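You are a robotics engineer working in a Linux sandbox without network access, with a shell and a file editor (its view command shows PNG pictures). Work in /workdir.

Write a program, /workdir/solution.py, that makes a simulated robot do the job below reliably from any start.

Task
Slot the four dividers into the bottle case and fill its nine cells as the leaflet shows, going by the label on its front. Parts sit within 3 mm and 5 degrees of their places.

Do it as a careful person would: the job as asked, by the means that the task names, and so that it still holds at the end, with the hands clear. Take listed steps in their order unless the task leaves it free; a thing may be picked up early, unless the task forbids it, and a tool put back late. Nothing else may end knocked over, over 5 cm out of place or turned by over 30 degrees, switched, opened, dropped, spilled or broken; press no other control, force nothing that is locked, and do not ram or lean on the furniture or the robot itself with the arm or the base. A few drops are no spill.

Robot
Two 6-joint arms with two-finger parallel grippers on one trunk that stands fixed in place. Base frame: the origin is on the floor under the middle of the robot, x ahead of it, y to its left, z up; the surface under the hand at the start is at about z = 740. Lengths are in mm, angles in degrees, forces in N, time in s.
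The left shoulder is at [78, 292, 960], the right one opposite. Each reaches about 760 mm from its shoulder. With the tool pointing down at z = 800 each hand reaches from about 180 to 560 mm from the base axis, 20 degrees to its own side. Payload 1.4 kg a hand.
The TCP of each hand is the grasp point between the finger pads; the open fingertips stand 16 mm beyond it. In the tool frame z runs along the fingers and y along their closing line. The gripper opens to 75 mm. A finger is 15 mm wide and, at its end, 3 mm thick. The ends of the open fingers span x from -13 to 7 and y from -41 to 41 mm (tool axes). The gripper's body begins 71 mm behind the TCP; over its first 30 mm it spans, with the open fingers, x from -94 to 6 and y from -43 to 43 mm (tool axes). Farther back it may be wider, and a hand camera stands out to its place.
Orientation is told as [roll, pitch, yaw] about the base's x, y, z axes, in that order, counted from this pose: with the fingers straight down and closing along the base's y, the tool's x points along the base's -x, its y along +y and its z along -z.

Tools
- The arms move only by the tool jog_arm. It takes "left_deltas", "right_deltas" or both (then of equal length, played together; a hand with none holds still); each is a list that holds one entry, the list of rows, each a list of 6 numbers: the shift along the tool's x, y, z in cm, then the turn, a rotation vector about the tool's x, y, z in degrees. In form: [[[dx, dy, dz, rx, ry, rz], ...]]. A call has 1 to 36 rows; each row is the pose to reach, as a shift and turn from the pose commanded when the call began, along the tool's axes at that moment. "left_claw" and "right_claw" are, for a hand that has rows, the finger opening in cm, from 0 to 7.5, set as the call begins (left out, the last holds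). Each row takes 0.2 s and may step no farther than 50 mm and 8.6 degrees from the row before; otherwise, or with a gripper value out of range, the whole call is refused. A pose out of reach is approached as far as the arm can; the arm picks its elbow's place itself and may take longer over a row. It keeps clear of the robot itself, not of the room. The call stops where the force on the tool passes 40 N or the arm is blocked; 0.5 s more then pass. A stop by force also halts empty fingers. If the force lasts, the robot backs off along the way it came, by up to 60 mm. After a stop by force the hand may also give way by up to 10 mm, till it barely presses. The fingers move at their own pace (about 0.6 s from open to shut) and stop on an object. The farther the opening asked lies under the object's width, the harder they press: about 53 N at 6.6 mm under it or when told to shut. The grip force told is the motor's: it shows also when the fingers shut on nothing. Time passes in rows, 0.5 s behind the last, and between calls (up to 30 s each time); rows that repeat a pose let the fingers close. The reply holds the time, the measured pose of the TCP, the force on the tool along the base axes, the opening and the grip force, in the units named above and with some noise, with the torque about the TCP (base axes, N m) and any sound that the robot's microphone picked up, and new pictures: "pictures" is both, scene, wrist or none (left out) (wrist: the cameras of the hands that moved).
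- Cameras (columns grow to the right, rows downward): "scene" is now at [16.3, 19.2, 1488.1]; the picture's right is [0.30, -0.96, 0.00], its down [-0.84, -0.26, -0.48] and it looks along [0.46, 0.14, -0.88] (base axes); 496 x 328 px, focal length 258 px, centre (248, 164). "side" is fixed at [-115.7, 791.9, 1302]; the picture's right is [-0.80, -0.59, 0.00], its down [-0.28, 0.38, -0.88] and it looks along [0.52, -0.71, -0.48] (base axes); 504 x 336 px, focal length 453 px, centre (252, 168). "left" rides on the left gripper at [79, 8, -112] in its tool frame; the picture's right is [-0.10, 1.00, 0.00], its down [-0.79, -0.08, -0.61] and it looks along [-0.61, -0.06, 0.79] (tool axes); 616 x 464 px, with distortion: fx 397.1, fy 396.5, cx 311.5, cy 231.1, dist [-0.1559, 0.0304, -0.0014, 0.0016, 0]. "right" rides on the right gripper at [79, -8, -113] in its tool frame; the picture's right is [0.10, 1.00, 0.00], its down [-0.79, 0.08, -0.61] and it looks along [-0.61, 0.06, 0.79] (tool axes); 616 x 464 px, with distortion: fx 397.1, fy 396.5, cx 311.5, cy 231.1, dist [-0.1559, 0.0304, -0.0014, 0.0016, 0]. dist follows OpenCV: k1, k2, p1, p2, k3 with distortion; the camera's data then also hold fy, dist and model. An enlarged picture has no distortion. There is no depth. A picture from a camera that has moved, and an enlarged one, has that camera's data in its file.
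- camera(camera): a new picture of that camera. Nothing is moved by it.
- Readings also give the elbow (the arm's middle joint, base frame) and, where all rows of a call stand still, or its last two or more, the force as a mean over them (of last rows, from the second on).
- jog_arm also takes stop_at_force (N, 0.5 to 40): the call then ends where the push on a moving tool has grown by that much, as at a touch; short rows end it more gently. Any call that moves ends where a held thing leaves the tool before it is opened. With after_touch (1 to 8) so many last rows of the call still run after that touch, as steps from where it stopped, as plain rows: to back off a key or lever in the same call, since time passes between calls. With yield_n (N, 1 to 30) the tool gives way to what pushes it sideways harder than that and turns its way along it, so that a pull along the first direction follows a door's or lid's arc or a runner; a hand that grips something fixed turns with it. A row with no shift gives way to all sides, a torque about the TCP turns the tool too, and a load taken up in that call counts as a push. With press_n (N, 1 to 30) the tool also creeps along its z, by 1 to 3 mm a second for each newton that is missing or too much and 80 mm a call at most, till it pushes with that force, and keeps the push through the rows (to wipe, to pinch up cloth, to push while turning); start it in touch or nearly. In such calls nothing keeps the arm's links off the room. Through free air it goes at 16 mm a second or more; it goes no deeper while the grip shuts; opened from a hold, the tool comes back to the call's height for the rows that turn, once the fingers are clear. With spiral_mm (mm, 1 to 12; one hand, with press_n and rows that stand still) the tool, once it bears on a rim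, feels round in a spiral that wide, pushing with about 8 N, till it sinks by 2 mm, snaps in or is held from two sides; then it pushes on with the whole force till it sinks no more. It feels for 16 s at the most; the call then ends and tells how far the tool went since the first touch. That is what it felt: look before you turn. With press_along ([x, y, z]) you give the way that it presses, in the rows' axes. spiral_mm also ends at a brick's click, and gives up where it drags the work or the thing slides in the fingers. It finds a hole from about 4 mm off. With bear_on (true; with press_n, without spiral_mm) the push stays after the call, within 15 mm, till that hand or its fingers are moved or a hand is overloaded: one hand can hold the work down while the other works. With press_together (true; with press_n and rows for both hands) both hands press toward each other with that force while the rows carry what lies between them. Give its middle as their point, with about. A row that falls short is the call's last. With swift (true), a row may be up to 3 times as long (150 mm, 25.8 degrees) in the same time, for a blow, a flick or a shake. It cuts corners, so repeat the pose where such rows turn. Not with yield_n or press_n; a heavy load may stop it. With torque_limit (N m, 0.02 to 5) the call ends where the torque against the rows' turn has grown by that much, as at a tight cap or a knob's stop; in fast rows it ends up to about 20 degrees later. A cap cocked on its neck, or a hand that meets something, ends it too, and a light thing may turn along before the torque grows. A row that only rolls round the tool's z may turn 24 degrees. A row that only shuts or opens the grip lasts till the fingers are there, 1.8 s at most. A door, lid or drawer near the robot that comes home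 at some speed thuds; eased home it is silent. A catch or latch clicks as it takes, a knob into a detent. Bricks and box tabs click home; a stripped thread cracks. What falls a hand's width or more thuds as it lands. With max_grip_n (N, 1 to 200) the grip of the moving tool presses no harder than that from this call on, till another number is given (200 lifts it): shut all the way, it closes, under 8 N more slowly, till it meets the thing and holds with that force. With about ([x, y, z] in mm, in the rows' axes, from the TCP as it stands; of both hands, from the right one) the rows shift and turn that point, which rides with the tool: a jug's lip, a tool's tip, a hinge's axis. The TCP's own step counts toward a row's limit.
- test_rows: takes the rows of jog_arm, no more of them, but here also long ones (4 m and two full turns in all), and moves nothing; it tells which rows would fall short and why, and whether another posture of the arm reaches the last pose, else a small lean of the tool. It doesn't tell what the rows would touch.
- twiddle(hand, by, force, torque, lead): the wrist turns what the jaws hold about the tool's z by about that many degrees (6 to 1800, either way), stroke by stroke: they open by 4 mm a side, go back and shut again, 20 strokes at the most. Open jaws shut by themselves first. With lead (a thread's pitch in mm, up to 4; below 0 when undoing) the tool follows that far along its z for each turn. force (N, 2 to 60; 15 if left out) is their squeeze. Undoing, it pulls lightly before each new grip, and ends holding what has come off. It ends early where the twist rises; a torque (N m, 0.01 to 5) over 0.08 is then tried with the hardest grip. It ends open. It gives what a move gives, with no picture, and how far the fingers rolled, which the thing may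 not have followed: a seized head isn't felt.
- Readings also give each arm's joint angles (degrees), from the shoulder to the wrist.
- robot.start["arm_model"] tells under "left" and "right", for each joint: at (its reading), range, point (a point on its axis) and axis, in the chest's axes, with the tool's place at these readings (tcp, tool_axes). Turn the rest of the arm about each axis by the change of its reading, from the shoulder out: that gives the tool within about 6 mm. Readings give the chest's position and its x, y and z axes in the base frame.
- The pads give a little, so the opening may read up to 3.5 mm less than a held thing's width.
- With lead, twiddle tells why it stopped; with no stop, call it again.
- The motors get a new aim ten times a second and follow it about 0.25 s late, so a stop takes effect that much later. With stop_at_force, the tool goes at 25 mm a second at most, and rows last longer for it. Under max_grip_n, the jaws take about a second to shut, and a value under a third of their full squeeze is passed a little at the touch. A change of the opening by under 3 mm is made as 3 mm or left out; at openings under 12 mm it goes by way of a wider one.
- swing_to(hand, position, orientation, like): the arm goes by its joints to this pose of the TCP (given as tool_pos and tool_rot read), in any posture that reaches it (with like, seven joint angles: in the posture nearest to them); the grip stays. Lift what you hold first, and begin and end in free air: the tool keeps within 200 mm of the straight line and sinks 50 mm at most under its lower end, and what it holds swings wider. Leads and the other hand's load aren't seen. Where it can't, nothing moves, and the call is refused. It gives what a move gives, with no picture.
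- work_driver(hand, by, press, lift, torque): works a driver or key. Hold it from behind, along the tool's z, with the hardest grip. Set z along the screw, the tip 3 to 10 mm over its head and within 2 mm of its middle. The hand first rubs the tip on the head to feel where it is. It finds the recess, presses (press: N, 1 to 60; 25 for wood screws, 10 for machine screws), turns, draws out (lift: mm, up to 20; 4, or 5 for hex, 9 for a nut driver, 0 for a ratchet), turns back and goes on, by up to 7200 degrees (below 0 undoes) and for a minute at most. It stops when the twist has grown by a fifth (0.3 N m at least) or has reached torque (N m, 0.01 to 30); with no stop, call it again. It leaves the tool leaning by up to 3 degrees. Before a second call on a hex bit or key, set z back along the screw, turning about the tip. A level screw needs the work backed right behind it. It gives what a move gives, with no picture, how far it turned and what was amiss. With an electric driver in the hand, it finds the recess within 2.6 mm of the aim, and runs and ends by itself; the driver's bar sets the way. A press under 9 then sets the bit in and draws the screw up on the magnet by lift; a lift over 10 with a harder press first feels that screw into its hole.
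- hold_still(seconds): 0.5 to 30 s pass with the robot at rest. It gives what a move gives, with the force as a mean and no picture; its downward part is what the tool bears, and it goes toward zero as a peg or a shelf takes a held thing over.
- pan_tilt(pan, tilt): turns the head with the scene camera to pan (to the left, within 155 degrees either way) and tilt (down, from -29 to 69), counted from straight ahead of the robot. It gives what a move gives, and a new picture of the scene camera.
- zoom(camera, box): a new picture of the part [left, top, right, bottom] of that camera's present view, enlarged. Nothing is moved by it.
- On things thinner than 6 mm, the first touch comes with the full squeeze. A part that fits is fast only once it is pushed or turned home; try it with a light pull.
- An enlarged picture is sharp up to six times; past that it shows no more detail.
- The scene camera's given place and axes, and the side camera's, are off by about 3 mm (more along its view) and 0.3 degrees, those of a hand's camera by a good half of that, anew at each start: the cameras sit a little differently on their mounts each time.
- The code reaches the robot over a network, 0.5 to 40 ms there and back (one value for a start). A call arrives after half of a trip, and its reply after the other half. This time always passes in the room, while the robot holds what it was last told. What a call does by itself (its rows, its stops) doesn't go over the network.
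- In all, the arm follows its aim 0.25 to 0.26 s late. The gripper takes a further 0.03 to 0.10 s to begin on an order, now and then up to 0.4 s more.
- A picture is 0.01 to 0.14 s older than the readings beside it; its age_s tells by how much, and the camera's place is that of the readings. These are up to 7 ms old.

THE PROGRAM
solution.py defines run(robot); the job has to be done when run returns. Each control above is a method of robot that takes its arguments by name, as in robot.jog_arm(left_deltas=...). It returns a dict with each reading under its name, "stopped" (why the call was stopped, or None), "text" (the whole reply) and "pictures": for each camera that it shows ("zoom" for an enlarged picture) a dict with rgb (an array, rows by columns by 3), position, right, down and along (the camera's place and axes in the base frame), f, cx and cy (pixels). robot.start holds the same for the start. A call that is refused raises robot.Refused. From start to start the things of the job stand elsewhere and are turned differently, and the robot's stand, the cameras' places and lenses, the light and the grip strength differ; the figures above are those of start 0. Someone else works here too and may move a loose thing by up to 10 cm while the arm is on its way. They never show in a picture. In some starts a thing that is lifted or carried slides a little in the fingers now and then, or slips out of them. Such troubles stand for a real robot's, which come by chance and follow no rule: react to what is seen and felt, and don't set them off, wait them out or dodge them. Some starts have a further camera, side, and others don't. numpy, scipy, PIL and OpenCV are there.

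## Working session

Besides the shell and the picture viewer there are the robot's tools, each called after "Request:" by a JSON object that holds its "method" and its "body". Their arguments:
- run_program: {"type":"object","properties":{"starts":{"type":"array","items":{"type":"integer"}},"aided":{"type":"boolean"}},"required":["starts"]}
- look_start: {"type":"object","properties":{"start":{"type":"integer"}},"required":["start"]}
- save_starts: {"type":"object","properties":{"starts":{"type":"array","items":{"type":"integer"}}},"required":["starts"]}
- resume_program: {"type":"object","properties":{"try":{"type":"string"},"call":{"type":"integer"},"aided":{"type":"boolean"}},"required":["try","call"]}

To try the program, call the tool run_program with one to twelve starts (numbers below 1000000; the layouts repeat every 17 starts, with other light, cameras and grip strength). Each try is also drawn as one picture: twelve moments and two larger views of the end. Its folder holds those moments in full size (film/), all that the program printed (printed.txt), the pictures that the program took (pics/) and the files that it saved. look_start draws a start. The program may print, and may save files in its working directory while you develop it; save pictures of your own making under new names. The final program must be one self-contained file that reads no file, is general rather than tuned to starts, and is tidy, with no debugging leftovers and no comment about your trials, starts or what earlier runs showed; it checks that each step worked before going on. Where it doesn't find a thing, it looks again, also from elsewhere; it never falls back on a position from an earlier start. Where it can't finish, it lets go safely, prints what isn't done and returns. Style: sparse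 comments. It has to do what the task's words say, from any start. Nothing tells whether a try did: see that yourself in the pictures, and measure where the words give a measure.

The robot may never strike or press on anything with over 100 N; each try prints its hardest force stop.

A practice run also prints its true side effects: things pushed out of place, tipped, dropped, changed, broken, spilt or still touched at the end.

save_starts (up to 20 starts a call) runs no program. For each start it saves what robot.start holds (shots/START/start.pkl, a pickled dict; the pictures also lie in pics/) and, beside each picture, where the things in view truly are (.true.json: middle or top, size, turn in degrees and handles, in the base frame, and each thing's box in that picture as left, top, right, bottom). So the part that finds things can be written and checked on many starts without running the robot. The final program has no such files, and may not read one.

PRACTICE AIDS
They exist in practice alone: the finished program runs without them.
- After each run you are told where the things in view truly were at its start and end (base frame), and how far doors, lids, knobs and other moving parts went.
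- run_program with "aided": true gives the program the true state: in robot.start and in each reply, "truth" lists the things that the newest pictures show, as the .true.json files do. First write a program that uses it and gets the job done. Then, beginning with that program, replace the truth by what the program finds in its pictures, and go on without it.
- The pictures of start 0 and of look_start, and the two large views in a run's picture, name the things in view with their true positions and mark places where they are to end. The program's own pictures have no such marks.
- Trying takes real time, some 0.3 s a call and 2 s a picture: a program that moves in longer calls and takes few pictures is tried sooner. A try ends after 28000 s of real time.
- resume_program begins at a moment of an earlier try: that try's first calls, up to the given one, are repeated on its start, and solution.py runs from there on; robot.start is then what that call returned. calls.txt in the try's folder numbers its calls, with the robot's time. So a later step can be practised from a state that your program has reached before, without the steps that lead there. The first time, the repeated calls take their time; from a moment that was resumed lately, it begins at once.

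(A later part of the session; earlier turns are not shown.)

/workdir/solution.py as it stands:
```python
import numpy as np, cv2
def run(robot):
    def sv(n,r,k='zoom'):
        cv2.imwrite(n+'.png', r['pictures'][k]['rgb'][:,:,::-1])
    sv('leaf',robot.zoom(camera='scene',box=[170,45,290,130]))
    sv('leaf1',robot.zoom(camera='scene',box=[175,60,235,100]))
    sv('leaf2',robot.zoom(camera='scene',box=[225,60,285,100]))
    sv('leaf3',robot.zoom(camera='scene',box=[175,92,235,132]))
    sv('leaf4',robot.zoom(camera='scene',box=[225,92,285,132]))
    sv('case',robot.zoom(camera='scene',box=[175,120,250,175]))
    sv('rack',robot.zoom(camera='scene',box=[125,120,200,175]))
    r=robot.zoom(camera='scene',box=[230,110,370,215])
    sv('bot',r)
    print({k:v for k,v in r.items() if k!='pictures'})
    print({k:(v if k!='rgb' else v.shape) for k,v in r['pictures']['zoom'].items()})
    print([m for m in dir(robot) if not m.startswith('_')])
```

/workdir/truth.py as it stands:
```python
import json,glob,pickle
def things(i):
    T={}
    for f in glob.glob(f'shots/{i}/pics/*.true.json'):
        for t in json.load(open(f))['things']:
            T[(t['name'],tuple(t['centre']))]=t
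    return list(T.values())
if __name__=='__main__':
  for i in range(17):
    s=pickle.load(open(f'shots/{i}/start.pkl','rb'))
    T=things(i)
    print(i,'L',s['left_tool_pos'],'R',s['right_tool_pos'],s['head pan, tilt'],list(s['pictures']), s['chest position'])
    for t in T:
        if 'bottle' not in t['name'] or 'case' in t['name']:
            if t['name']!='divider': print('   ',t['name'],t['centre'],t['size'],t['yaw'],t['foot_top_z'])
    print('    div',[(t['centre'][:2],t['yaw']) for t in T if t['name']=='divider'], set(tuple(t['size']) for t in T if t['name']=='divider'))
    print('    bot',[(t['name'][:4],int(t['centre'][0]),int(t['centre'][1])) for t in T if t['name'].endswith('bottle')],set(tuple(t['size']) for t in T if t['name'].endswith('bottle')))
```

Request:
{"method": "run_program", "body": {"starts": [2], "aided": true}}

```text
start 2: the program ran to its end; ended at 0 s after 8 calls; force stops 0; side effects: none; picture: runs/002_start2/film.png
truly, at the start (base frame, mm): bottle case middle [502.0, 181.0, 783.0], turned 96.0 degrees; divider middle [416.0, 390.0, 785.0], turned -96.0 degrees; divider middle [466.0, 384.0, 785.0], turned -96.0 degrees; divider middle [515.0, 378.0, 785.0], turned -96.0 degrees; divider middle [565.0, 373.0, 785.0], turned -96.0 degrees; body wash bottle middle [358.0, -24.0, 808.0], turned -178.0 degrees; shampoo bottle middle [330.0, -151.0, 808.0], turned -138.0 degrees; hand lotion bottle middle [342.0, -262.0, 760.0], turned -75.0 degrees; shampoo bottle middle [492.0, -8.0, 808.0], turned -144.0 degrees; hand lotion bottle middle [401.0, -199.0, 808.0], turned -78.0 degrees; body wash bottle middle [334.0, -308.0, 808.0], turned -59.0 degrees; hand lotion bottle middle [563.0, 7.0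, 808.0], turned -75.0 degrees; body wash bottle middle [470.0, -74.0, 808.0], turned -1.0 degrees; shampoo bottle middle [561.0, -268.0, 808.0], turned 126.0 degrees; divider holder middle [491.0, 381.0, 754.0], turned -96.0 degrees
truly, at the end (base frame, mm): bottle case middle [502.0, 181.0, 783.0], turned 96.0 degrees; divider middle [416.0, 390.0, 785.0], turned -96.0 degrees; divider middle [466.0, 384.0, 785.0], turned -96.0 degrees; divider middle [515.0, 378.0, 785.0], turned -96.0 degrees; divider middle [565.0, 373.0, 785.0], turned -96.0 degrees; body wash bottle middle [358.0, -24.0, 808.0], turned -178.0 degrees; shampoo bottle middle [330.0, -151.0, 808.0], turned -138.0 degrees; hand lotion bottle middle [342.0, -262.0, 760.0], turned -75.0 degrees; shampoo bottle middle [492.0, -8.0, 808.0], turned -144.0 degrees; hand lotion bottle middle [401.0, -199.0, 808.0], turned -78.0 degrees; body wash bottle middle [334.0, -308.0, 808.0], turned -59.0 degrees; hand lotion bottle middle [563.0, 7.0, 808.0], turned -75.0 degrees; body wash bottle middle [470.0, -74.0, 808.0], turned -1.0 degrees; shampoo bottle middle [561.0, -268.0, 808.0], turned 126.0 degrees; divider holder middle [491.0, 381.0, 754.0], turned -96.0 degrees
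2 times; it has an f, cx and cy of its own': '', 'truth': [{'name': 'bottle case', 'centre': [502.0, 181.0, 783.0], 'size': [159.0, 159.0, 86.0], 'yaw': 96.0, 'tilt': 0, 'foot_top_z': [740.0, 826.0]}, {'name': 'divider', 'centre': [416.0, 390.0, 785.0], 'size': [150.0, 3.0, 78.0], 'yaw': -96.0, 'tilt': 0, 'foot_top_z': [746.0, 824.0]}, {'name': 'divider', 'centre': [466.0, 384.0, 785.0], 'size': [150.0, 3.0, 78.0], 'yaw': -96.0, 'tilt': 0, 'foot_top_z': [746.0, 824.0]}, {'name': 'divider', 'centre': [515.0, 378.0, 785.0], 'size': [150.0, 3.0, 78.0], 'yaw': -96.0, 'tilt': 0, 'foot_top_z': [746.0, 824.0]}, {'name': 'divider', 'centre': [565.0, 373.0, 785.0], 'size': [150.0, 3.0, 78.0], 'yaw': -96.0, 'tilt': 0, 'foot_top_z': [746.0, 824.0]}, {'name': 'body wash bottle', 'centre': [358.0, -24.0, 808.0], 'size': [42.0, 42.0, 137.0], 'yaw': -178.0, 'tilt': 0, 'foot_top_z': [740.0, 877.0]}, {'name': 'shampoo bottle', 'centre': [330.0, -151.0, 808.0], 'size': [42.0, 42.0, 137.0], 'yaw': -138.0, 'tilt': 0, 'foot_top_z': [740.0, 877.0]}, {'name': 'hand lotion bottle', 'centre': [342.0, -262.0, 760.0], 'size': [42.0, 42.0, 137.0], 'yaw': -75.0, 'tilt': 90, 'foot_top_z': [731.0, 790.0]}, {'name': 'shampoo bottle', 'centre': [492.0, -8.0, 808.0], 'size': [42.0, 42.0, 137.0], 'yaw': -144.0, 'tilt': 0, 'foot_top_z': [740.0, 877.0]}, {'name': 'hand lotion bottle', 'centre': [401.0, -199.0, 808.0], 'size': [42.0, 42.0, 137.0], 'yaw': -78.0, 'tilt': 0, 'foot_top_z': [740.0, 877.0]}, {'name': 'body wash bottle', 'centre': [334.0, -308.0, 808.0], 'size': [42.0, 42.0, 137.0], 'yaw': -59.0, 'tilt': 0, 'foot_top_z': [740.0, 877.0]}, {'name': 'hand lotion bottle', 'centre': [563.0, 7.0, 808.0], 'size': [42.0, 42.0, 137.0], 'yaw': -75.0, 'tilt': 0, 'foot_top_z': [740.0, 877.0]}, {'name': 'body wash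 bottle', 'centre': [470.0, -74.0, 808.0], 'size': [42.0, 42.0, 137.0], 'yaw': -1.0, 'tilt': 0, 'foot_top_z': [740.0, 877.0]}, {'name': 'shampoo bottle', 'centre': [561.0, -268.0, 808.0], 'size': [42.0, 42.0, 137.0], 'yaw': 126.0, 'tilt': 0, 'foot_top_z': [740.0, 877.0]}, {'name': 'divider holder', 'centre': [491.0, 381.0, 754.0], 'size': [140.0, 190.0, 28.0], 'yaw': -96.0, 'tilt': 0, 'foot_top_z': [740.0, 768.0]}]}
{'position': array([  20.8,    3.3, 1489.8]), 'right': array([ 0.0499, -0.9988,  0.    ]), 'down': array([-0.863 , -0.0431, -0.5034]), 'along': array([ 0.5028,  0.0251, -0.864 ]), 'f': 644.9, 'cx': 85.6, 'cy': 168.7, 'age_s': 0.024, 'rgb': (328, 496, 3)}
['Refused', 'start']
```

```bash
cd /workdir; ls -R runs/002_start2 | head -50; cd runs/002_start2; python3 -c "
import cv2,numpy as np
L=[cv2.imread(n+'.png') for n in ['leaf1','leaf2','leaf3','leaf4']]
print([l.shape for l in L])
cv2.imwrite('/workdir/pics/a.png',cv2.resize(np.vstack([np.hstack(L[:2]),np.hstack(L[2:])]),None,fx=1.5,fy=1.5,interpolation=cv2.INTER_CUBIC))
L=[cv2.imread(n+'.png') for n in ['leaf','case','rack','bot']]
cv2.imwrite('/workdir/pics/b.png',cv2.resize(np.vstack([np.hstack(L[:2]),np.hstack(L[2:])]),None,fx=1.5,fy=1.5,interpolation=cv2.INTER_CUBIC))
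"; cat calls.txt; head -c 1500 printed.txt
```

```text
runs/002_start2:
bot.png
calls.txt
case.png
film
film.png
leaf.png
leaf1.png
leaf2.png
leaf3.png
leaf4.png
pics
printed.txt
rack.png
solution.py

runs/002_start2/film:
00_0s.png
01_0s.png
02_0s.png
03_0s.png
04_0s.png
05_0s.png
06_0s.png
07_0s.png
08_0s.png
09_0s.png
10_0s.png
11_0s.png

runs/002_start2/pics:
000_left.json
000_left.png
000_right.json
000_right.png
000_scene.json
000_scene.png
000_side.json
000_side.png
001_zoom.json
001_zoom.png
002_zoom.json
002_zoom.png
003_zoom.json
003_zoom.png
004_zoom.json
004_zoom.png
005_zoom.json
005_zoom.png
006_zoom.json
[(328, 496, 3), (328, 496, 3), (328, 496, 3), (328, 496, 3)]
1 0.0 s zoom
2 0.0 s zoom
3 0.1 s zoom
4 0.1 s zoom
5 0.1 s zoom
6 0.1 s zoom
7 0.1 s zoom
8 0.1 s zoom
{'stopped': None, 'text': '3.12 times; it has an f, cx and cy of its own', '3.12 times; it has an f, cx and cy of its own': '', 'truth': [{'name': 'bottle case', 'centre': [502.0, 181.0, 783.0], 'size': [159.0, 159.0, 86.0], 'yaw': 96.0, 'tilt': 0, 'foot_top_z': [740.0, 826.0]}, {'name': 'divider', 'centre': [416.0, 390.0, 785.0], 'size': [150.0, 3.0, 78.0], 'yaw': -96.0, 'tilt': 0, 'foot_top_z': [746.0, 824.0]}, {'name': 'divider', 'centre': [466.0, 384.0, 785.0], 'size': [150.0, 3.0, 78.0], 'yaw': -96.0, 'tilt': 0, 'foot_top_z': [746.0, 824.0]}, {'name': 'divider', 'centre': [515.0, 378.0, 785.0], 'size': [150.0, 3.0, 78.0], 'yaw': -96.0, 'tilt': 0, 'foot_top_z': [746.0, 824.0]}, {'name': 'divider', 'centre': [565.0, 373.0, 785.0], 'size': [150.0, 3.0, 78.0], 'yaw': -96.0, 'tilt': 0, 'foot_top_z': [746.0, 824.0]}, {'name': 'body wash bottle', 'centre': [358.0, -24.0, 808.0], 'size': [42.0, 42.0, 137.0], 'yaw': -178.0, 'tilt': 0, 'foot_top_z': [740.0, 877.0]}, {'name': 'shampoo bottle', 'centre':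 [330.0, -151.0, 808.0], 'size': [42.0, 42.0, 137.0], 'yaw': -138.0, 'tilt': 0, 'foot_top_z': [740.0, 877.0]}, {'name': 'hand lotion bottle', 'centre': [342.0, -262.0, 760.0], 'size': [42.0, 42.0, 137.0], 'yaw': -75.0, 'tilt': 90, 'foot_top_z': [731.0, 790.0]}, {'name': 'shampoo bottle', 'centre': [492.0, -8.0, 808.0], 'size': [42.0, 42.0, 137.0], 'yaw': -144.0, 'tilt': 0, 'foot_top_z': [740.0, 877.0]}, {'name': 'hand lotion bottle', 'centre': [401.0, -199.0, 808.0], 'size': [42.0, 4
```

View /workdir/pics/a.png

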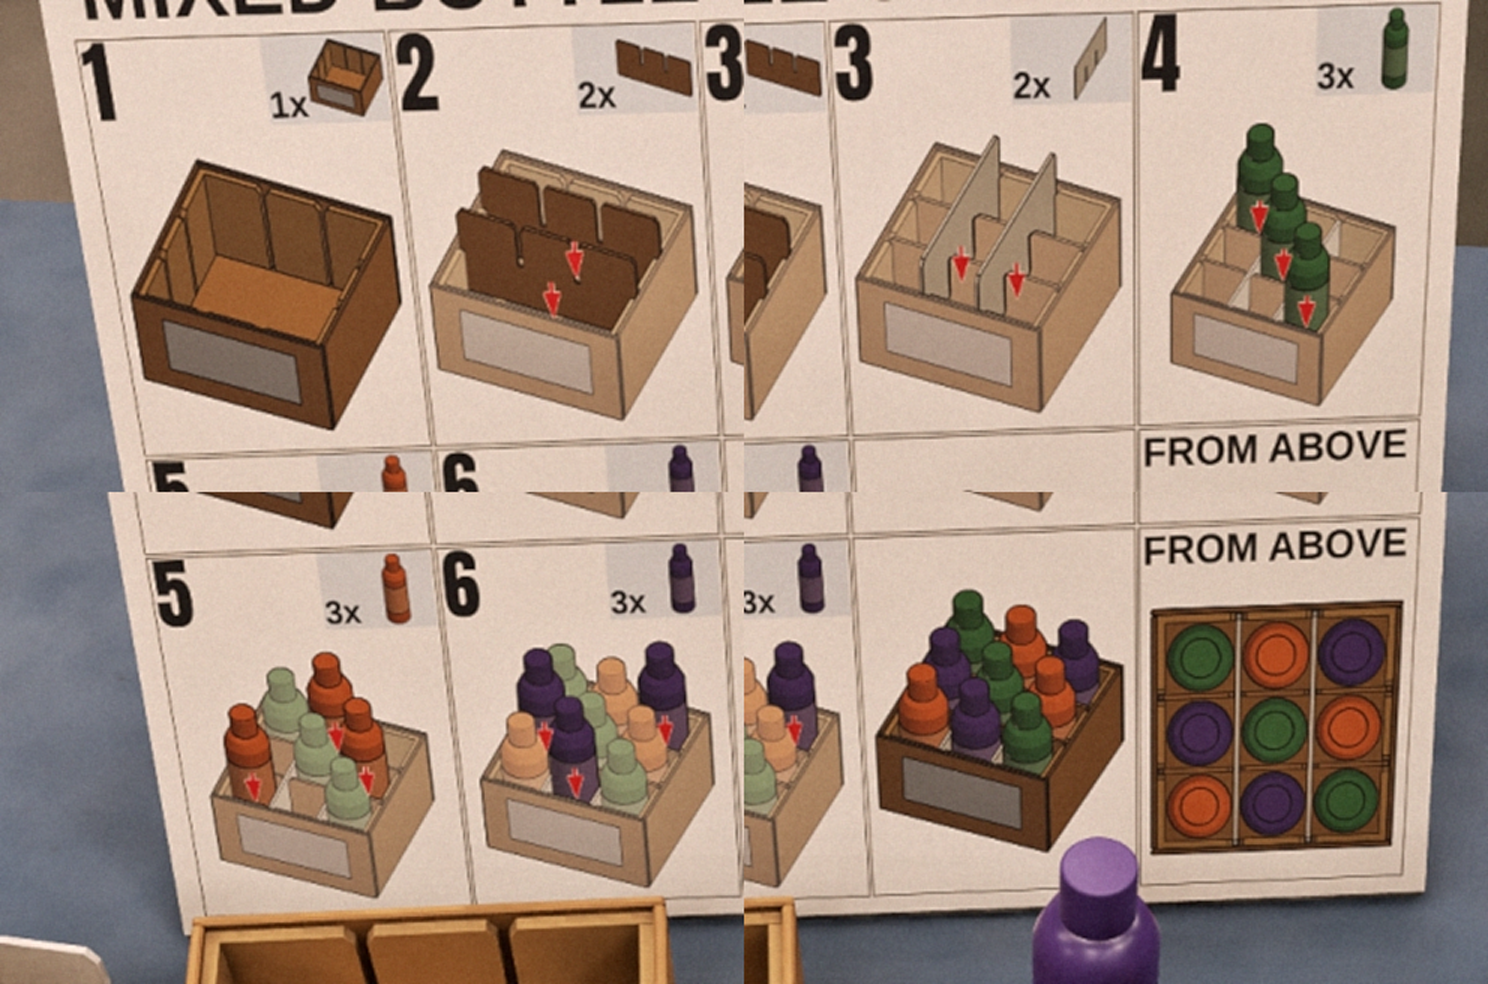

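View /workdir/pics/b.png

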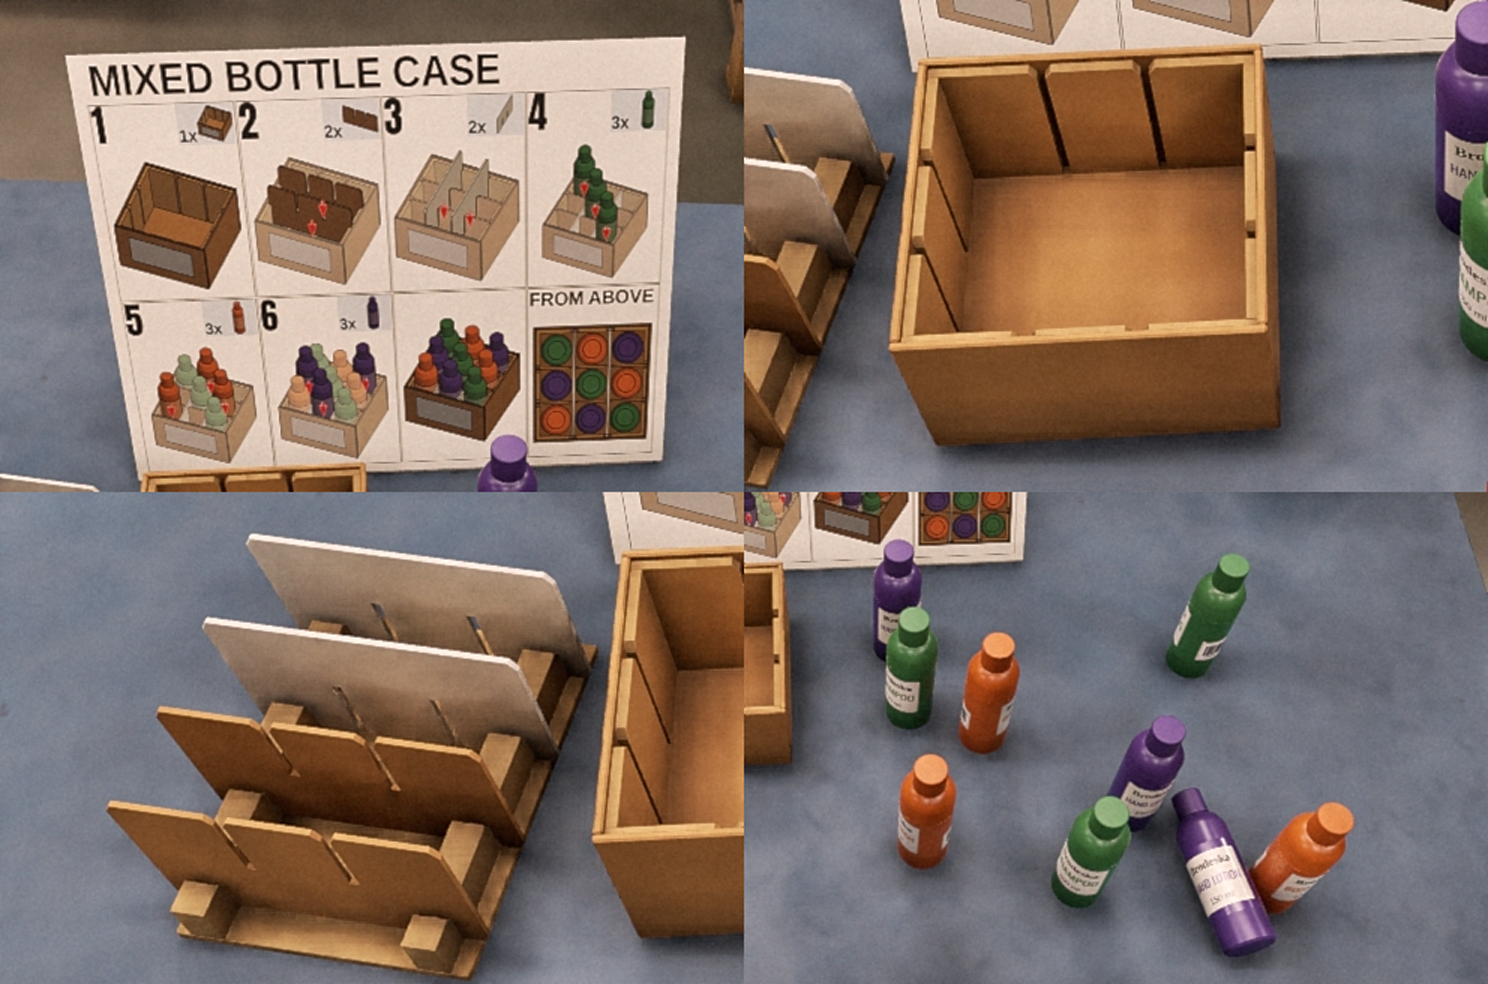

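View /workdir/runs/002_start2/film.png

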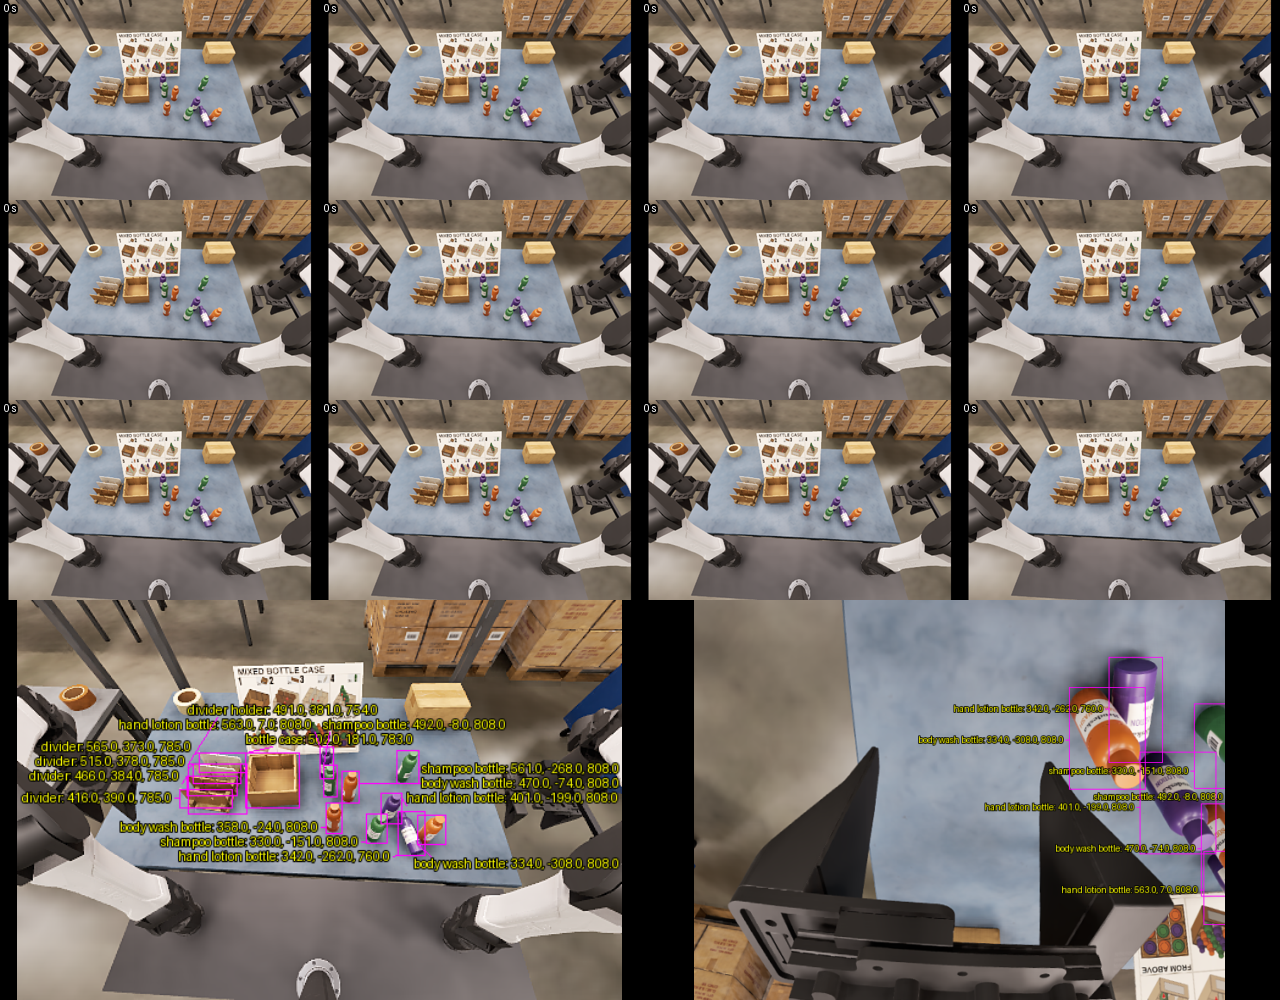

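```bash
cd /workdir
cat > kin0.py <<'E'
import numpy as np, pickle
from scipy.spatial.transform import Rotation as Rot
for i in (0,1,2,13):
  s=pickle.load(open(f'shots/{i}/start.pkl','rb'))
  for h in ('left','right'):
    m=s['arm_model'][h]; P=np.array(m['point']); A=np.array(m['axis']); q=m['at']
    # bring to zero config
    T=np.eye(4); pts=[];ax=[]
    for j in range(7):
        pts.append(T[:3,:3]@P[j]+T[:3,3]); ax.append(T[:3,:3]@A[j])
        tgt=[0,0,0,90,90,90,0][j]
        R=Rot.from_rotvec(A[j]*np.radians(tgt-q[j])).as_matrix()
        M=np.eye(4);M[:3,:3]=R;M[:3,3]=P[j]-R@P[j]
        T=T@M
    np.set_printoptions(precision=2,suppress=True,linewidth=200)
    print(i,h,np.array(pts).tolist().__class__,np.round(np.array(pts),1).tolist(),np.round(np.array(ax),3).tolist())
    print('   tcp',T[:3,:3]@m['tcp']+T[:3,3],np.round(T[:3,:3]@np.array(m['tool_axes']).T,4).tolist())
    p=s['pictures'][h]
    R=Rot.from_euler('xyz',s[h+'_tool_rot'],degrees=True).as_matrix()@np.diag([-1,1,-1])
    print('   cam',R.T@(p['position']-s[h+'_tool_pos']),np.round(np.array([R.T@p[k] for k in('right','down','along')]),3).tolist(),p['f'],p['fy'],p['cx'],p['cy'],p['dist'], s['pictures']['scene']['f'])
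E
python3 kin0.py; python3 -c "
import pickle
for i in range(17):
    s=pickle.load(open(f'shots/{i}/start.pkl','rb'));p=s['pictures'];print(i,p['scene']['f'],p['scene']['position'],p['left']['f'],p['right']['f'],p['side']['position'],p['side']['f'])"
```

```text
0 left <class 'list'> [[60.0, 300.0, -40.9], [80.0, 299.9, -0.0], [80.0, 299.9, -0.0], [80.0, 300.0, 264.0], [325.0, 300.0, 324.0], [364.5, 300.0, 250.0], [325.0, 300.0, 214.7]] [[0.0, 0.0, -1.0], [-0.0, 1.0, 0.0], [0.0, 0.0, 0.0], [-0.0, 1.0, -0.0], [-0.0, 1.0, 0.0], [1.0, 0.0, -0.0], [0.0, -0.0, 1.0]]
   tcp [280.94 300.06  83.7 ] [[-1.0, -0.0001, -0.0], [-0.0001, 1.0, 0.0], [0.0001, 0.0001, -1.0]]
   cam [  79.18    8.93 -111.73] [[-0.098, 0.995, 0.0], [-0.788, -0.077, -0.61], [-0.607, -0.06, 0.792]] 397.1 396.5 311.5 231.1 [-0.16  0.03 -0.    0.    0.  ] 257.7
0 right <class 'list'> [[60.0, -300.0, -40.9], [80.0, -299.9, 0.0], [80.0, -299.9, 0.0], [80.0, -300.0, 264.0], [325.0, -300.0, 324.0], [364.5, -300.0, 250.0], [325.0, -300.0, 214.7]] [[0.0, 0.0, 1.0], [-0.0, 1.0, 0.0], [0.0, 0.0, 0.0], [-0.0, 1.0, 0.0], [-0.0, 1.0, -0.0], [-1.0, -0.0, -0.0], [-0.0, -0.0, -1.0]]
   tcp [ 281.01 -300.04   83.65] [[-1.0, 0.0, -0.0], [0.0001, 1.0, -0.0], [0.0, -0.0, -1.0]]
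   cam [  78.39   -8.69 -112.12] [[0.096, 0.995, -0.0], [-0.789, 0.076, -0.61], [-0.607, 0.059, 0.792]] 397.1 396.5 311.5 231.1 [-0.16  0.03 -0.    0.    0.  ] 257.7
1 left <class 'list'> [[60.0, 300.0, -40.9], [79.9, 300.0, 0.0], [79.9, 300.0, 0.0], [80.0, 300.0, 264.0], [325.0, 299.9, 324.0], [364.5, 300.0, 250.0], [325.1, 300.0, 214.7]] [[0.0, 0.0, -1.0], [0.0, 1.0, 0.0], [0.0, 0.0, 0.0], [0.0, 1.0, 0.0], [0.0, 1.0, 0.0], [1.0, -0.0, 0.0], [-0.0, -0.0, 1.0]]
   tcp [281.05 299.94  83.73] [[-1.0, 0.0001, 0.0001], [0.0, 1.0, 0.0], [-0.0001, -0.0, -1.0]]
   cam [  78.1     8.42 -111.92] [[-0.097, 0.995, 0.0], [-0.787, -0.076, -0.612], [-0.609, -0.059, 0.791]] 397.1 396.5 311.5 231.1 [-0.16  0.03 -0.    0.    0.  ] 209.9
1 right <class 'list'> [[60.0, -300.0, -40.9], [80.0, -300.0, 0.0], [80.0, -300.0, 0.0], [80.0, -300.0, 263.9], [325.0, -300.0, 324.0], [364.5, -300.0, 250.0], [325.0, -300.0, 214.7]] [[0.0, 0.0, 1.0], [-0.0, 1.0, 0.0], [0.0, 0.0, 0.0], [-0.0, 1.0, 0.0], [-0.0, 1.0, 0.0], [-1.0, 0.0, -0.0], [-0.0, 0.0, -1.0]]
   tcp [ 280.96 -300.01   83.71] [[-1.0, 0.0001, -0.0], [0.0001, 1.0, 0.0001], [-0.0, 0.0, -1.0]]
   cam [  79.39   -8.5  -111.92] [[0.098, 0.995, -0.001], [-0.788, 0.077, -0.611], [-0.608, 0.061, 0.792]] 397.1 396.5 311.5 231.1 [-0.16  0.03 -0.    0.    0.  ] 209.9
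2 left <class 'list'> [[60.0, 300.0, -40.9], [80.0, 300.0, 0.0], [80.0, 300.0, 0.0], [80.0, 300.0, 264.0], [325.0, 300.0, 324.0], [364.5, 300.0, 250.0], [325.0, 300.0, 214.7]] [[0.0, 0.0, -1.0], [0.0, 1.0, 0.0], [0.0, 0.0, 0.0], [0.0, 1.0, 0.0], [0.0, 1.0, 0.0], [1.0, -0.0, -0.0], [0.0, -0.0, 1.0]]
   tcp [281.05 299.97  83.67] [[-1.0, -0.0, -0.0001], [0.0, 1.0, 0.0], [0.0001, 0.0, -1.0]]
   cam [  77.88    8.12 -112.21] [[-0.099, 0.995, 0.0], [-0.787, -0.078, -0.612], [-0.609, -0.061, 0.791]] 397.1 396.5 311.5 231.1 [-0.16  0.03 -0.    0.    0.  ] 206.5
2 right <class 'list'> [[60.0, -300.0, -40.9], [80.0, -300.0, 0.0], [80.0, -300.0, 0.0], [80.0, -300.0, 264.0], [325.0, -300.0, 324.0], [364.5, -300.0, 250.0], [325.0, -300.0, 214.7]] [[0.0, 0.0, 1.0], [0.0, 1.0, 0.0], [0.0, 0.0, 0.0], [0.0, 1.0, 0.0], [0.0, 1.0, -0.0], [-1.0, 0.0, -0.0], [0.0, -0.0, -1.0]]
   tcp [ 281.09 -299.98   83.72] [[-1.0, 0.0, 0.0002], [-0.0, 1.0, -0.0], [-0.0002, 0.0, -1.0]]
   cam [  79.31   -8.4  -111.89] [[0.096, 0.995, -0.0], [-0.787, 0.076, -0.613], [-0.61, 0.059, 0.79]] 397.1 396.5 311.5 231.1 [-0.16  0.03 -0.    0.    0.  ] 206.5
13 left <class 'list'> [[60.0, 300.0, -40.9], [79.9, 300.0, -0.0], [79.9, 300.0, -0.0], [80.0, 300.0, 264.0], [325.0, 299.9, 324.0], [364.5, 300.0, 250.0], [325.0, 300.0, 214.7]] [[0.0, 0.0, -1.0], [-0.0, 1.0, 0.0], [0.0, 0.0, 0.0], [-0.0, 1.0, 0.0], [-0.0, 1.0, -0.0], [1.0, 0.0, -0.0], [0.0, 0.0, 1.0]]
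   tcp [280.91 300.04  83.69] [[-1.0, -0.0001, -0.0001], [0.0, 1.0, -0.0001], [0.0, -0.0001, -1.0]]
   cam [  78.36    7.07 -111.73] [[-0.095, 0.995, -0.001], [-0.787, -0.076, -0.612], [-0.61, -0.058, 0.791]] 397.1 396.5 311.5 231.1 [-0.16  0.03 -0.    0.    0.  ] 219.9
13 right <class 'list'> [[60.0, -300.0, -40.9], [79.9, -299.9, 0.0], [79.9, -299.9, 0.0], [79.9, -300.0, 264.0], [325.0, -300.0, 324.1], [364.4, -300.0, 250.0], [325.0, -300.0, 214.7]] [[0.0, 0.0, 1.0], [0.0, 1.0, 0.0], [0.0, 0.0, 0.0], [0.0, 1.0, 0.0], [0.0, 1.0, 0.0], [-1.0, -0.0, -0.0], [0.0, 0.0, -1.0]]
   tcp [ 280.99 -299.95   83.75] [[-1.0, -0.0, 0.0001], [-0.0, 1.0, 0.0], [-0.0001, -0.0, -1.0]]
   cam [  79.58   -7.75 -111.99] [[0.1, 0.995, -0.0], [-0.787, 0.079, -0.612], [-0.609, 0.062, 0.791]] 397.1 396.5 311.5 231.1 [-0.16  0.03 -0.    0.    0.  ] 219.9
0 257.7 [  16.3   19.2 1488.1] 397.1 397.1 [-115.7  791.9 1302. ] 453.0
1 209.9 [  26.6   24.9 1501.9] 397.1 397.1 [ 121.5  889.5 1114.9] 461.6
2 206.5 [  20.8    3.3 1489.8] 397.1 397.1 [ 580.9 -858.4 1235.8] 461.6
3 224.1 [  18.9    7.9 1488.2] 397.1 397.1 [ 264.5 -813.6 1107.9] 421.8
4 187.0 [  15.7    3.8 1485. ] 397.1 397.1 [ -61.5 -785.  1292.3] 461.6
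5 247.4 [  21.9   -5.7 1491. ] 397.1 397.1 [ 664.  1118.2 1372.9] 461.6
6 194.6 [  20.4   -3.  1489.3] 397.1 397.1 [   44.8 -1163.2  1329.2] 461.6
7 206.4 [  23.8    5.3 1493.2] 397.1 397.1 [ 324.6  986.3 1141.6] 461.6
8 193.5 [  30.8    6.4 1502.1] 397.1 397.1 [ 202.2 1264.2 1253.4] 461.6
9 190.2 [  10.1    3.9 1480.4] 397.1 397.1 [-101.7 -781.8 1103.1] 461.6
10 212.6 [  22.5    6.4 1491.8] 397.1 397.1 [ 311.3 -879.8 1172.9] 461.6
11 233.3 [  19.1   -4.3 1488.2] 397.1 397.1 [  103.  -1189.6  1288. ] 461.6
12 203.4 [   9.8    6.3 1480.4] 397.1 397.1 [-142.1 -789.1 1204.2] 461.6
13 219.9 [   6.2   20.1 1480.2] 397.1 397.1 [  17.4 1348.  1186. ] 461.6
14 212.0 [  16.7   -1.8 1485.8] 397.1 397.1 [  12.1 -780.1 1272.6] 461.6
15 196.6 [  23.3  -10.7 1493.2] 397.1 397.1 [ -35.  1486.5 1262.3] 461.6
16 187.1 [   9.8    7.4 1480.4] 397.1 397.1 [ 294.7  991.  1150.3] 451.6
```

```bash
mkdir -p /workdir/src; cd /workdir; cat > src/kin.py <<'E'
import numpy as np

SIDE = {'left': 1, 'right': -1}
R0 = np.diag([-1.0, 1.0, -1.0])
TCP_OFF = np.array([44.0, 0.0, 166.3])
LIM = np.array([[-148, 173], [-88, 118], [2, 175], [-88, 88], [2, 178], [-118, 118]], float)

def rx(a):
    c, s = np.cos(np.radians(a)), np.sin(np.radians(a))
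    return np.array([[1, 0, 0], [0, c, -s], [0, s, c]])
def ry(a):
    c, s = np.cos(np.radians(a)), np.sin(np.radians(a))
    return np.array([[c, 0, s], [0, 1, 0], [-s, 0, c]])
def rz(a):
    c, s = np.cos(np.radians(a)), np.sin(np.radians(a))
    return np.array([[c, -s, 0], [s, c, 0], [0, 0, 1]])
def rpy(r):
    return rz(r[2]) @ ry(r[1]) @ rx(r[0]) @ R0

def fk(hand, q):
    s = SIDE[hand]
    A = rz(-s * q[0]); th = q[1] + q[2] + q[3] - 180
    W = np.array([60, 300 * s, 960.0]) + A @ (np.array([20, 0, 0]) + ry(q[1]) @ [0, 0, 264] + ry(q[1] + q[2] - 90) @ [245, 0, 60] + ry(th) @ [0, 0, -74])
    R = A @ ry(th) @ rx(s * (q[4] - 90)) @ rz(s * q[5]) @ R0
    return W + R @ TCP_OFF, R

def ik(hand, p, R):
    s = SIDE[hand]
    W = p - R @ TCP_OFF - np.array([60, 300 * s, 960.0])
    phi = np.degrees(np.arctan2(W[1], W[0]))
    M = rz(-phi) @ R @ R0
    th = np.degrees(np.arctan2(M[0, 2], M[2, 2])); a = np.degrees(np.arcsin(np.clip(-M[1, 2], -1, 1))); b = np.degrees(np.arctan2(M[1, 0], M[1, 1]))
    r = np.hypot(W[0], W[1]) - 20 + 74 * np.sin(np.radians(th)); z = W[2] + 74 * np.cos(np.radians(th))
    d = np.hypot(r, z); L1, L2 = 264.0, np.hypot(245, 60)
    e = np.degrees(np.arccos(np.clip((d * d - L1 * L1 - L2 * L2) / (2 * L1 * L2), -1, 1)))
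    q2 = np.degrees(np.arctan2(r, z) - np.arctan2(L2 * np.sin(np.radians(e)), L1 + L2 * np.cos(np.radians(e))))
    q4 = e + np.degrees(np.arctan2(60, 245))
    q = np.array([-s * phi, q2, q4, th + 180 - q2 - q4, 90 + s * a, s * b])
    return q, L1 + L2 - d
E
cat > reach.py <<'E'
import sys; sys.path.insert(0,'src')
from kin import *
from truth import *
s=pickle.load(open('shots/0/start.pkl','rb'))
for h in SIDE:
    q=np.delete(s[h+'_joint angles'],2); p,R=fk(h,q); print(p,s[h+'_tool_pos'],ik(h,p,R),q)
def marg(h,p,R):
    q,m=ik(h,np.array(p,float),R)
    jm=min((q-LIM[:,0]).min(),(LIM[:,1]-q).min())
    return min(m,3*jm)
# orientation: closing axis horizontal with azimuth yaw+90, pitch t (neg=fingers point to +heading)
def ori(yaw,t): return rz(yaw)@ry(-t)@R0
for i in range(17):
    T=things(i); c=[t for t in T if t['name']=='bottle case'][0]; D=sorted([t for t in T if t['name']=='divider'],key=lambda t:t['centre'][0])
    C=np.array(c['centre'][:2]); y=c['yaw']; ex=rz(y)[:2,0]; ey=rz(y)[:2,1]
    out=[]
    for k,d in enumerate(D):
        if k<2: tg=C+ey*24.5*(1 if k==0 else -1); ty=y
        else: tg=C+ex*24.5*(1 if k==2 else -1); ty=y+90
        res=[]
        for tmax in (0,20,45):
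          best=(-999,)
          for t in range(-tmax,tmax+1,5):
            for u in (-40,0,40):
              mp=max(min(marg('left',[*(d['centre'][:2]+u*rz(d['yaw']+f)[:2,0]),z],ori(d['yaw']+f,t)) for z in (810,845)) for f in (0,180))
              mq=max(min(marg('left',[*(tg+u*rz(ty+f)[:2,0]),z],ori(ty+f,t)) for z in (815,900)) for f in (0,180))
              if min(mp,mq)>best[0]: best=(min(mp,mq),mp,mq,t,u)
          res.append('%4d(%4d,%4d)'%best[:3])
        out.append(' '.join(res))
    print(i,' | '.join(out))
E
python3 reach.py
```

```text
[ 277.50699019  188.40894223 1010.1054791 ] [277.4, 188.4, 1009.9] (array([23.4,  2.6, 95. , 82. , 90.4, 23. ]), np.float64(124.31397572975976)) [23.4  2.6 95.  82.  90.4 23. ]
[ 296.11076586 -403.51198469  980.39197777] [296.0, -403.5, 980.4] (array([-20.1,   6.6,  97.7,  76.6,  90.5, -19.4]), np.float64(132.33516594845258)) [-20.1   6.6  97.7  76.6  90.5 -19.4]
0   79( 127,  79)  105( 156, 105)  124( 124, 129) |   65( 118,  65)   87( 154,  87)  124( 140, 124) |   74( 104,  74)  138( 138, 142)  159( 159, 162) |   69(  82,  69)  113( 113, 140)  133( 133, 147)
1   40( 115,  40)   59( 117,  59)   79(  90,  79) |   54( 106,  54)   82( 100,  82)   97( 101,  97) |   33(  83,  33)   82(  85,  82)   92(  92, 113) |   36(  36,  47)   37(  37,  90)   43(  43, 155)
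2   52( 112,  52)   77( 121,  77)  106( 112, 106) |   39(  70,  39)   58(  89,  58)   75(  97,  75) |   43(  56,  43)   71(  71, 119)   84(  84, 152) |   11(  11,  30)   22(  22, 100)   34(  34, 132)
3   76(  90,  76)   90(  90,  94)   90(  90,  94) |   89( 100,  89)  107( 107, 117)  107( 107, 117) |   88( 131,  88)  130( 130, 139)  130( 130, 139) |   83( 125,  83)  132( 141, 132)  151( 151, 159)
4  -25( 114, -25)   57(  94,  57)   88(  88,  88) |   23( 129,  23)   86( 128,  86)  118( 118, 128) |   10( 109,  10)   30( 121,  30)   77(  80,  77) |   29( 106,  29)   71( 116,  71)  106( 106, 111)
5   66( 126,  66)  122( 125, 122)  128( 128, 145) |   52( 114,  52)   99( 106,  99)  116( 116, 128) |   51(  97,  51)   96(  96, 103)  112( 112, 118) |   59(  59,  67)   67(  67, 118)   77(  77, 162)
6  -23( 121, -23)   41(  90,  41)   79(  79,  80) |    6( 107,   6)   72(  89,  72)   97(  97, 102) |   14(  86,  14)   58(  88,  58)   85(  95,  85) |    5(  44,   5)   20(  41,  20)   46(  46,  46)
7  -13(  87, -13)   60(  60,  79)   69(  75,  69) |  -25(  67, -25)   60(  60,  72)   66(  66,  83) |  -23(  19, -23)  -15(  19, -15)  -12(  11, -12) |  -28( -28,  25)  -27( -27,  32)  -27( -27,  32)
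8   15(  74,  15)   24(  48,  24)   27(  32,  27) |  -30(  44, -30)  -22(  32, -22)  -16(  -4, -16) |  -24(  64, -24)   52( 109,  52)  142( 142, 154) |  -24(  26, -24)   62(  68,  62)  115( 115, 166)
9   44(  44,  53)   63( 120,  63)   81( 137,  81) |   19(  34,  19)   32(  53,  32)   46(  49,  46) |    3(   3,  27)   28(  28, 101)   54(  54, 144) |  -28( -28, -23)  -19( -19,  85)    5(   5, 162)
10   28(  72,  28)   75( 139,  75)  133( 142, 133) |   45(  45,  52)  107( 107, 111)  163( 171, 163) |   15(  15,  29)   74(  74,  80)  146( 146, 146) |  -18( -18,  51)   36(  36, 114)  104( 104, 156)
11   53( 101,  53)   77(  85,  77)   81(  81,  82) |   71( 130,  71)  100( 129, 100)  113( 113, 122) |   57( 125,  57)  129( 129, 132)  139( 139, 143) |   66( 114,  66)  127( 135, 127)  148( 148, 153)
12   26(  94,  26)   73(  73,  78)   83(  83,  89) |   39(  93,  39)   80(  85,  80)   85(  90,  85) |   53(  53,  56)   57(  57,  58)   59(  59,  81) |    9(   9,  17)   12(  12,  37)   12(  12,  37)
13   86( 113,  86)  128( 128, 141)  128( 128, 141) |   81(  95,  81)  104( 104, 138)  112( 112, 148) |   62(  62,  78)   65(  66,  65)   70(  70, 124) |   13(  13,  66)   19(  19,  47)   22(  22,  38)
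14   33( 101,  33)   74(  88,  74)   86(  86, 101) |   33(  98,  33)   75(  88,  75)   86(  86, 101) |   51(  96,  51)   56( 113,  56)   56( 113,  56) |   14(  95,  14)   18( 100,  18)   18( 100,  18)
15   30( 116,  30)  104( 144, 104)  150( 150, 150) |   15( 101,  15)   86( 128,  86)  133( 133, 151) |   24(  47,  24)   39(  68,  39)   55(  70,  55) |   51(  51,  53)   67(  67,  74)   73(  73,  89)
16   82( 104,  82)   87(  88,  87)   87(  88,  87) |   67(  80,  67)   71(  81,  71)   71(  90,  71) |   41(  41,  59)   55(  55, 150)   73(  73,  98) |    9(   9,  37)   11(  11,  13)   24(  24, 100)
```

```bash
cd /workdir; cat > src/dev.py <<'E'
import cv2, pickle, time
from scipy.spatial.transform import Rotation as Rot
def rotvec(R): return np.degrees(Rot.from_matrix(R).as_rotvec())
def rotmat(v): return Rot.from_rotvec(np.radians(v)).as_matrix()
def ori(yaw,t=0,lean=0): return rz(yaw)@ry(-t)@rx(lean)@R0
np.set_printoptions(precision=2,suppress=True,linewidth=200)
LOG=[]
class Dev:
    def __init__(s,robot):
        s.robot=robot; s.r=dict(robot.start); s.cmd={h:s.pose(h) for h in SIDE}; s.n=0
    def pose(s,h): return np.array(s.r[h+'_tool_pos'],float),rpy(s.r[h+'_tool_rot'])
    def call(s,name,tag='',**k):
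        r=getattr(s.robot,name)(**k); s.r.update({a:b for a,b in r.items() if a!='pictures'}); s.n+=1
        LOG.append(dict(n=s.n,name=name,tag=tag,args=k,reply=r,cmd=dict(s.cmd),state={a:b for a,b in s.r.items() if a not in('pictures','arm_model')}))
        return r
    def move(s,h,p,R,step=30,turn=6,claw=None,hold=0,tag='',**k):
        p0,Ra=s.cmd[h]; d=Ra.T@(np.array(p,float)-p0); w=rotvec(Ra.T@R)
        n=max(1,int(np.ceil(max(np.linalg.norm(d)/step,np.linalg.norm(w)/turn))))
        if n+hold>36:
            s.move(h,p0+Ra@d/2,Ra@rotmat(w/2),step,turn,claw,**k); return s.move(h,p,R,step,turn,claw,hold,tag,**k)
        rows=[[*map(float,d*min(i,n)/n/10),*map(float,w*min(i,n)/n)] for i in range(1,n+1+hold)]
        k[h+'_deltas']=[rows]
        if claw is not None: k[h+'_claw']=claw/10
        s.cmd[h]=(np.array(p,float),R)
        r=s.call('jog_arm',tag,**k)
        pm,Rm=s.pose(h)
        print(s.n,tag,h,'t=%.1f'%r['time_s'],'cmd',np.array(p,float),'err',pm-p,rotvec(Rm@R.T),'F',r[h+'_wrist_force'],'w',r[h+'_gripper_width'],r['stopped'] or '')
        return r
    def done(s):
        pickle.dump(LOG,open('log.pkl','wb'))
E
cat > mk.sh <<'E'
#!/bin/bash
cd /workdir; cat src/kin.py src/dev.py "$@" > solution.py; python3 -m py_compile solution.py
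E
chmod +x mk.sh; mkdir -p exp; cat > exp/e1.py <<'E'
def run(robot):
    D=Dev(robot); h='left'
    C=np.array([t for t in robot.start['truth'] if t['name']=='bottle case'][0]['centre'])*[1,1,0]
    r=D.move(h,D.cmd[h][0],D.cmd[h][1],hold=2); print(r['text'])
    for (dx,dy,z,yaw,t) in [(-40,0,900,0,0),(-40,0,860,0,0),(0,-30,880,45,0),(0,-40,880,85,0),(0,40,880,-85,0),(-40,0,900,0,0),(-40,0,900,0,-20),(-10,0,880,0,20),(-40,0,900,0,0)]:
        D.move(h,C+[dx,dy,z],ori(yaw,t),hold=2,pictures='wrist',tag='view')
    r=D.call('zoom',camera='left',box=[154,116,462,348]); print(r['text'],{k:v for k,v in r['pictures']['zoom'].items() if k!='rgb'})
    for d in ([1,0,0],[1,0,0],[1,0,0],[1,0,0],[-1,0,0],[-1,0,0],[-1,0,0],[-1,0,0],[0,1,0],[0,1,0],[0,1,0],[0,1,0],[0,-1,0],[0,-1,0],[0,-1,0],[0,-1,0],[0,0,1],[0,0,1],[0,0,1],[0,0,1],[0,0,-1],[0,0,-1],[0,0,-1],[0,0,-1]):
        D.move(h,D.cmd[h][0]+1.5*np.array(d),D.cmd[h][1],tag='small')
    D.move(h,D.cmd[h][0],D.cmd[h][1],hold=4,claw=0,pictures='wrist',tag='shut')
    D.move(h,D.cmd[h][0],D.cmd[h][1],hold=4,claw=30,pictures='wrist',tag='30')
    r=D.call('hold_still',seconds=3); print(r['text'])
    D.done()
E
./mk.sh exp/e1.py
```

```text
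(no output)
```

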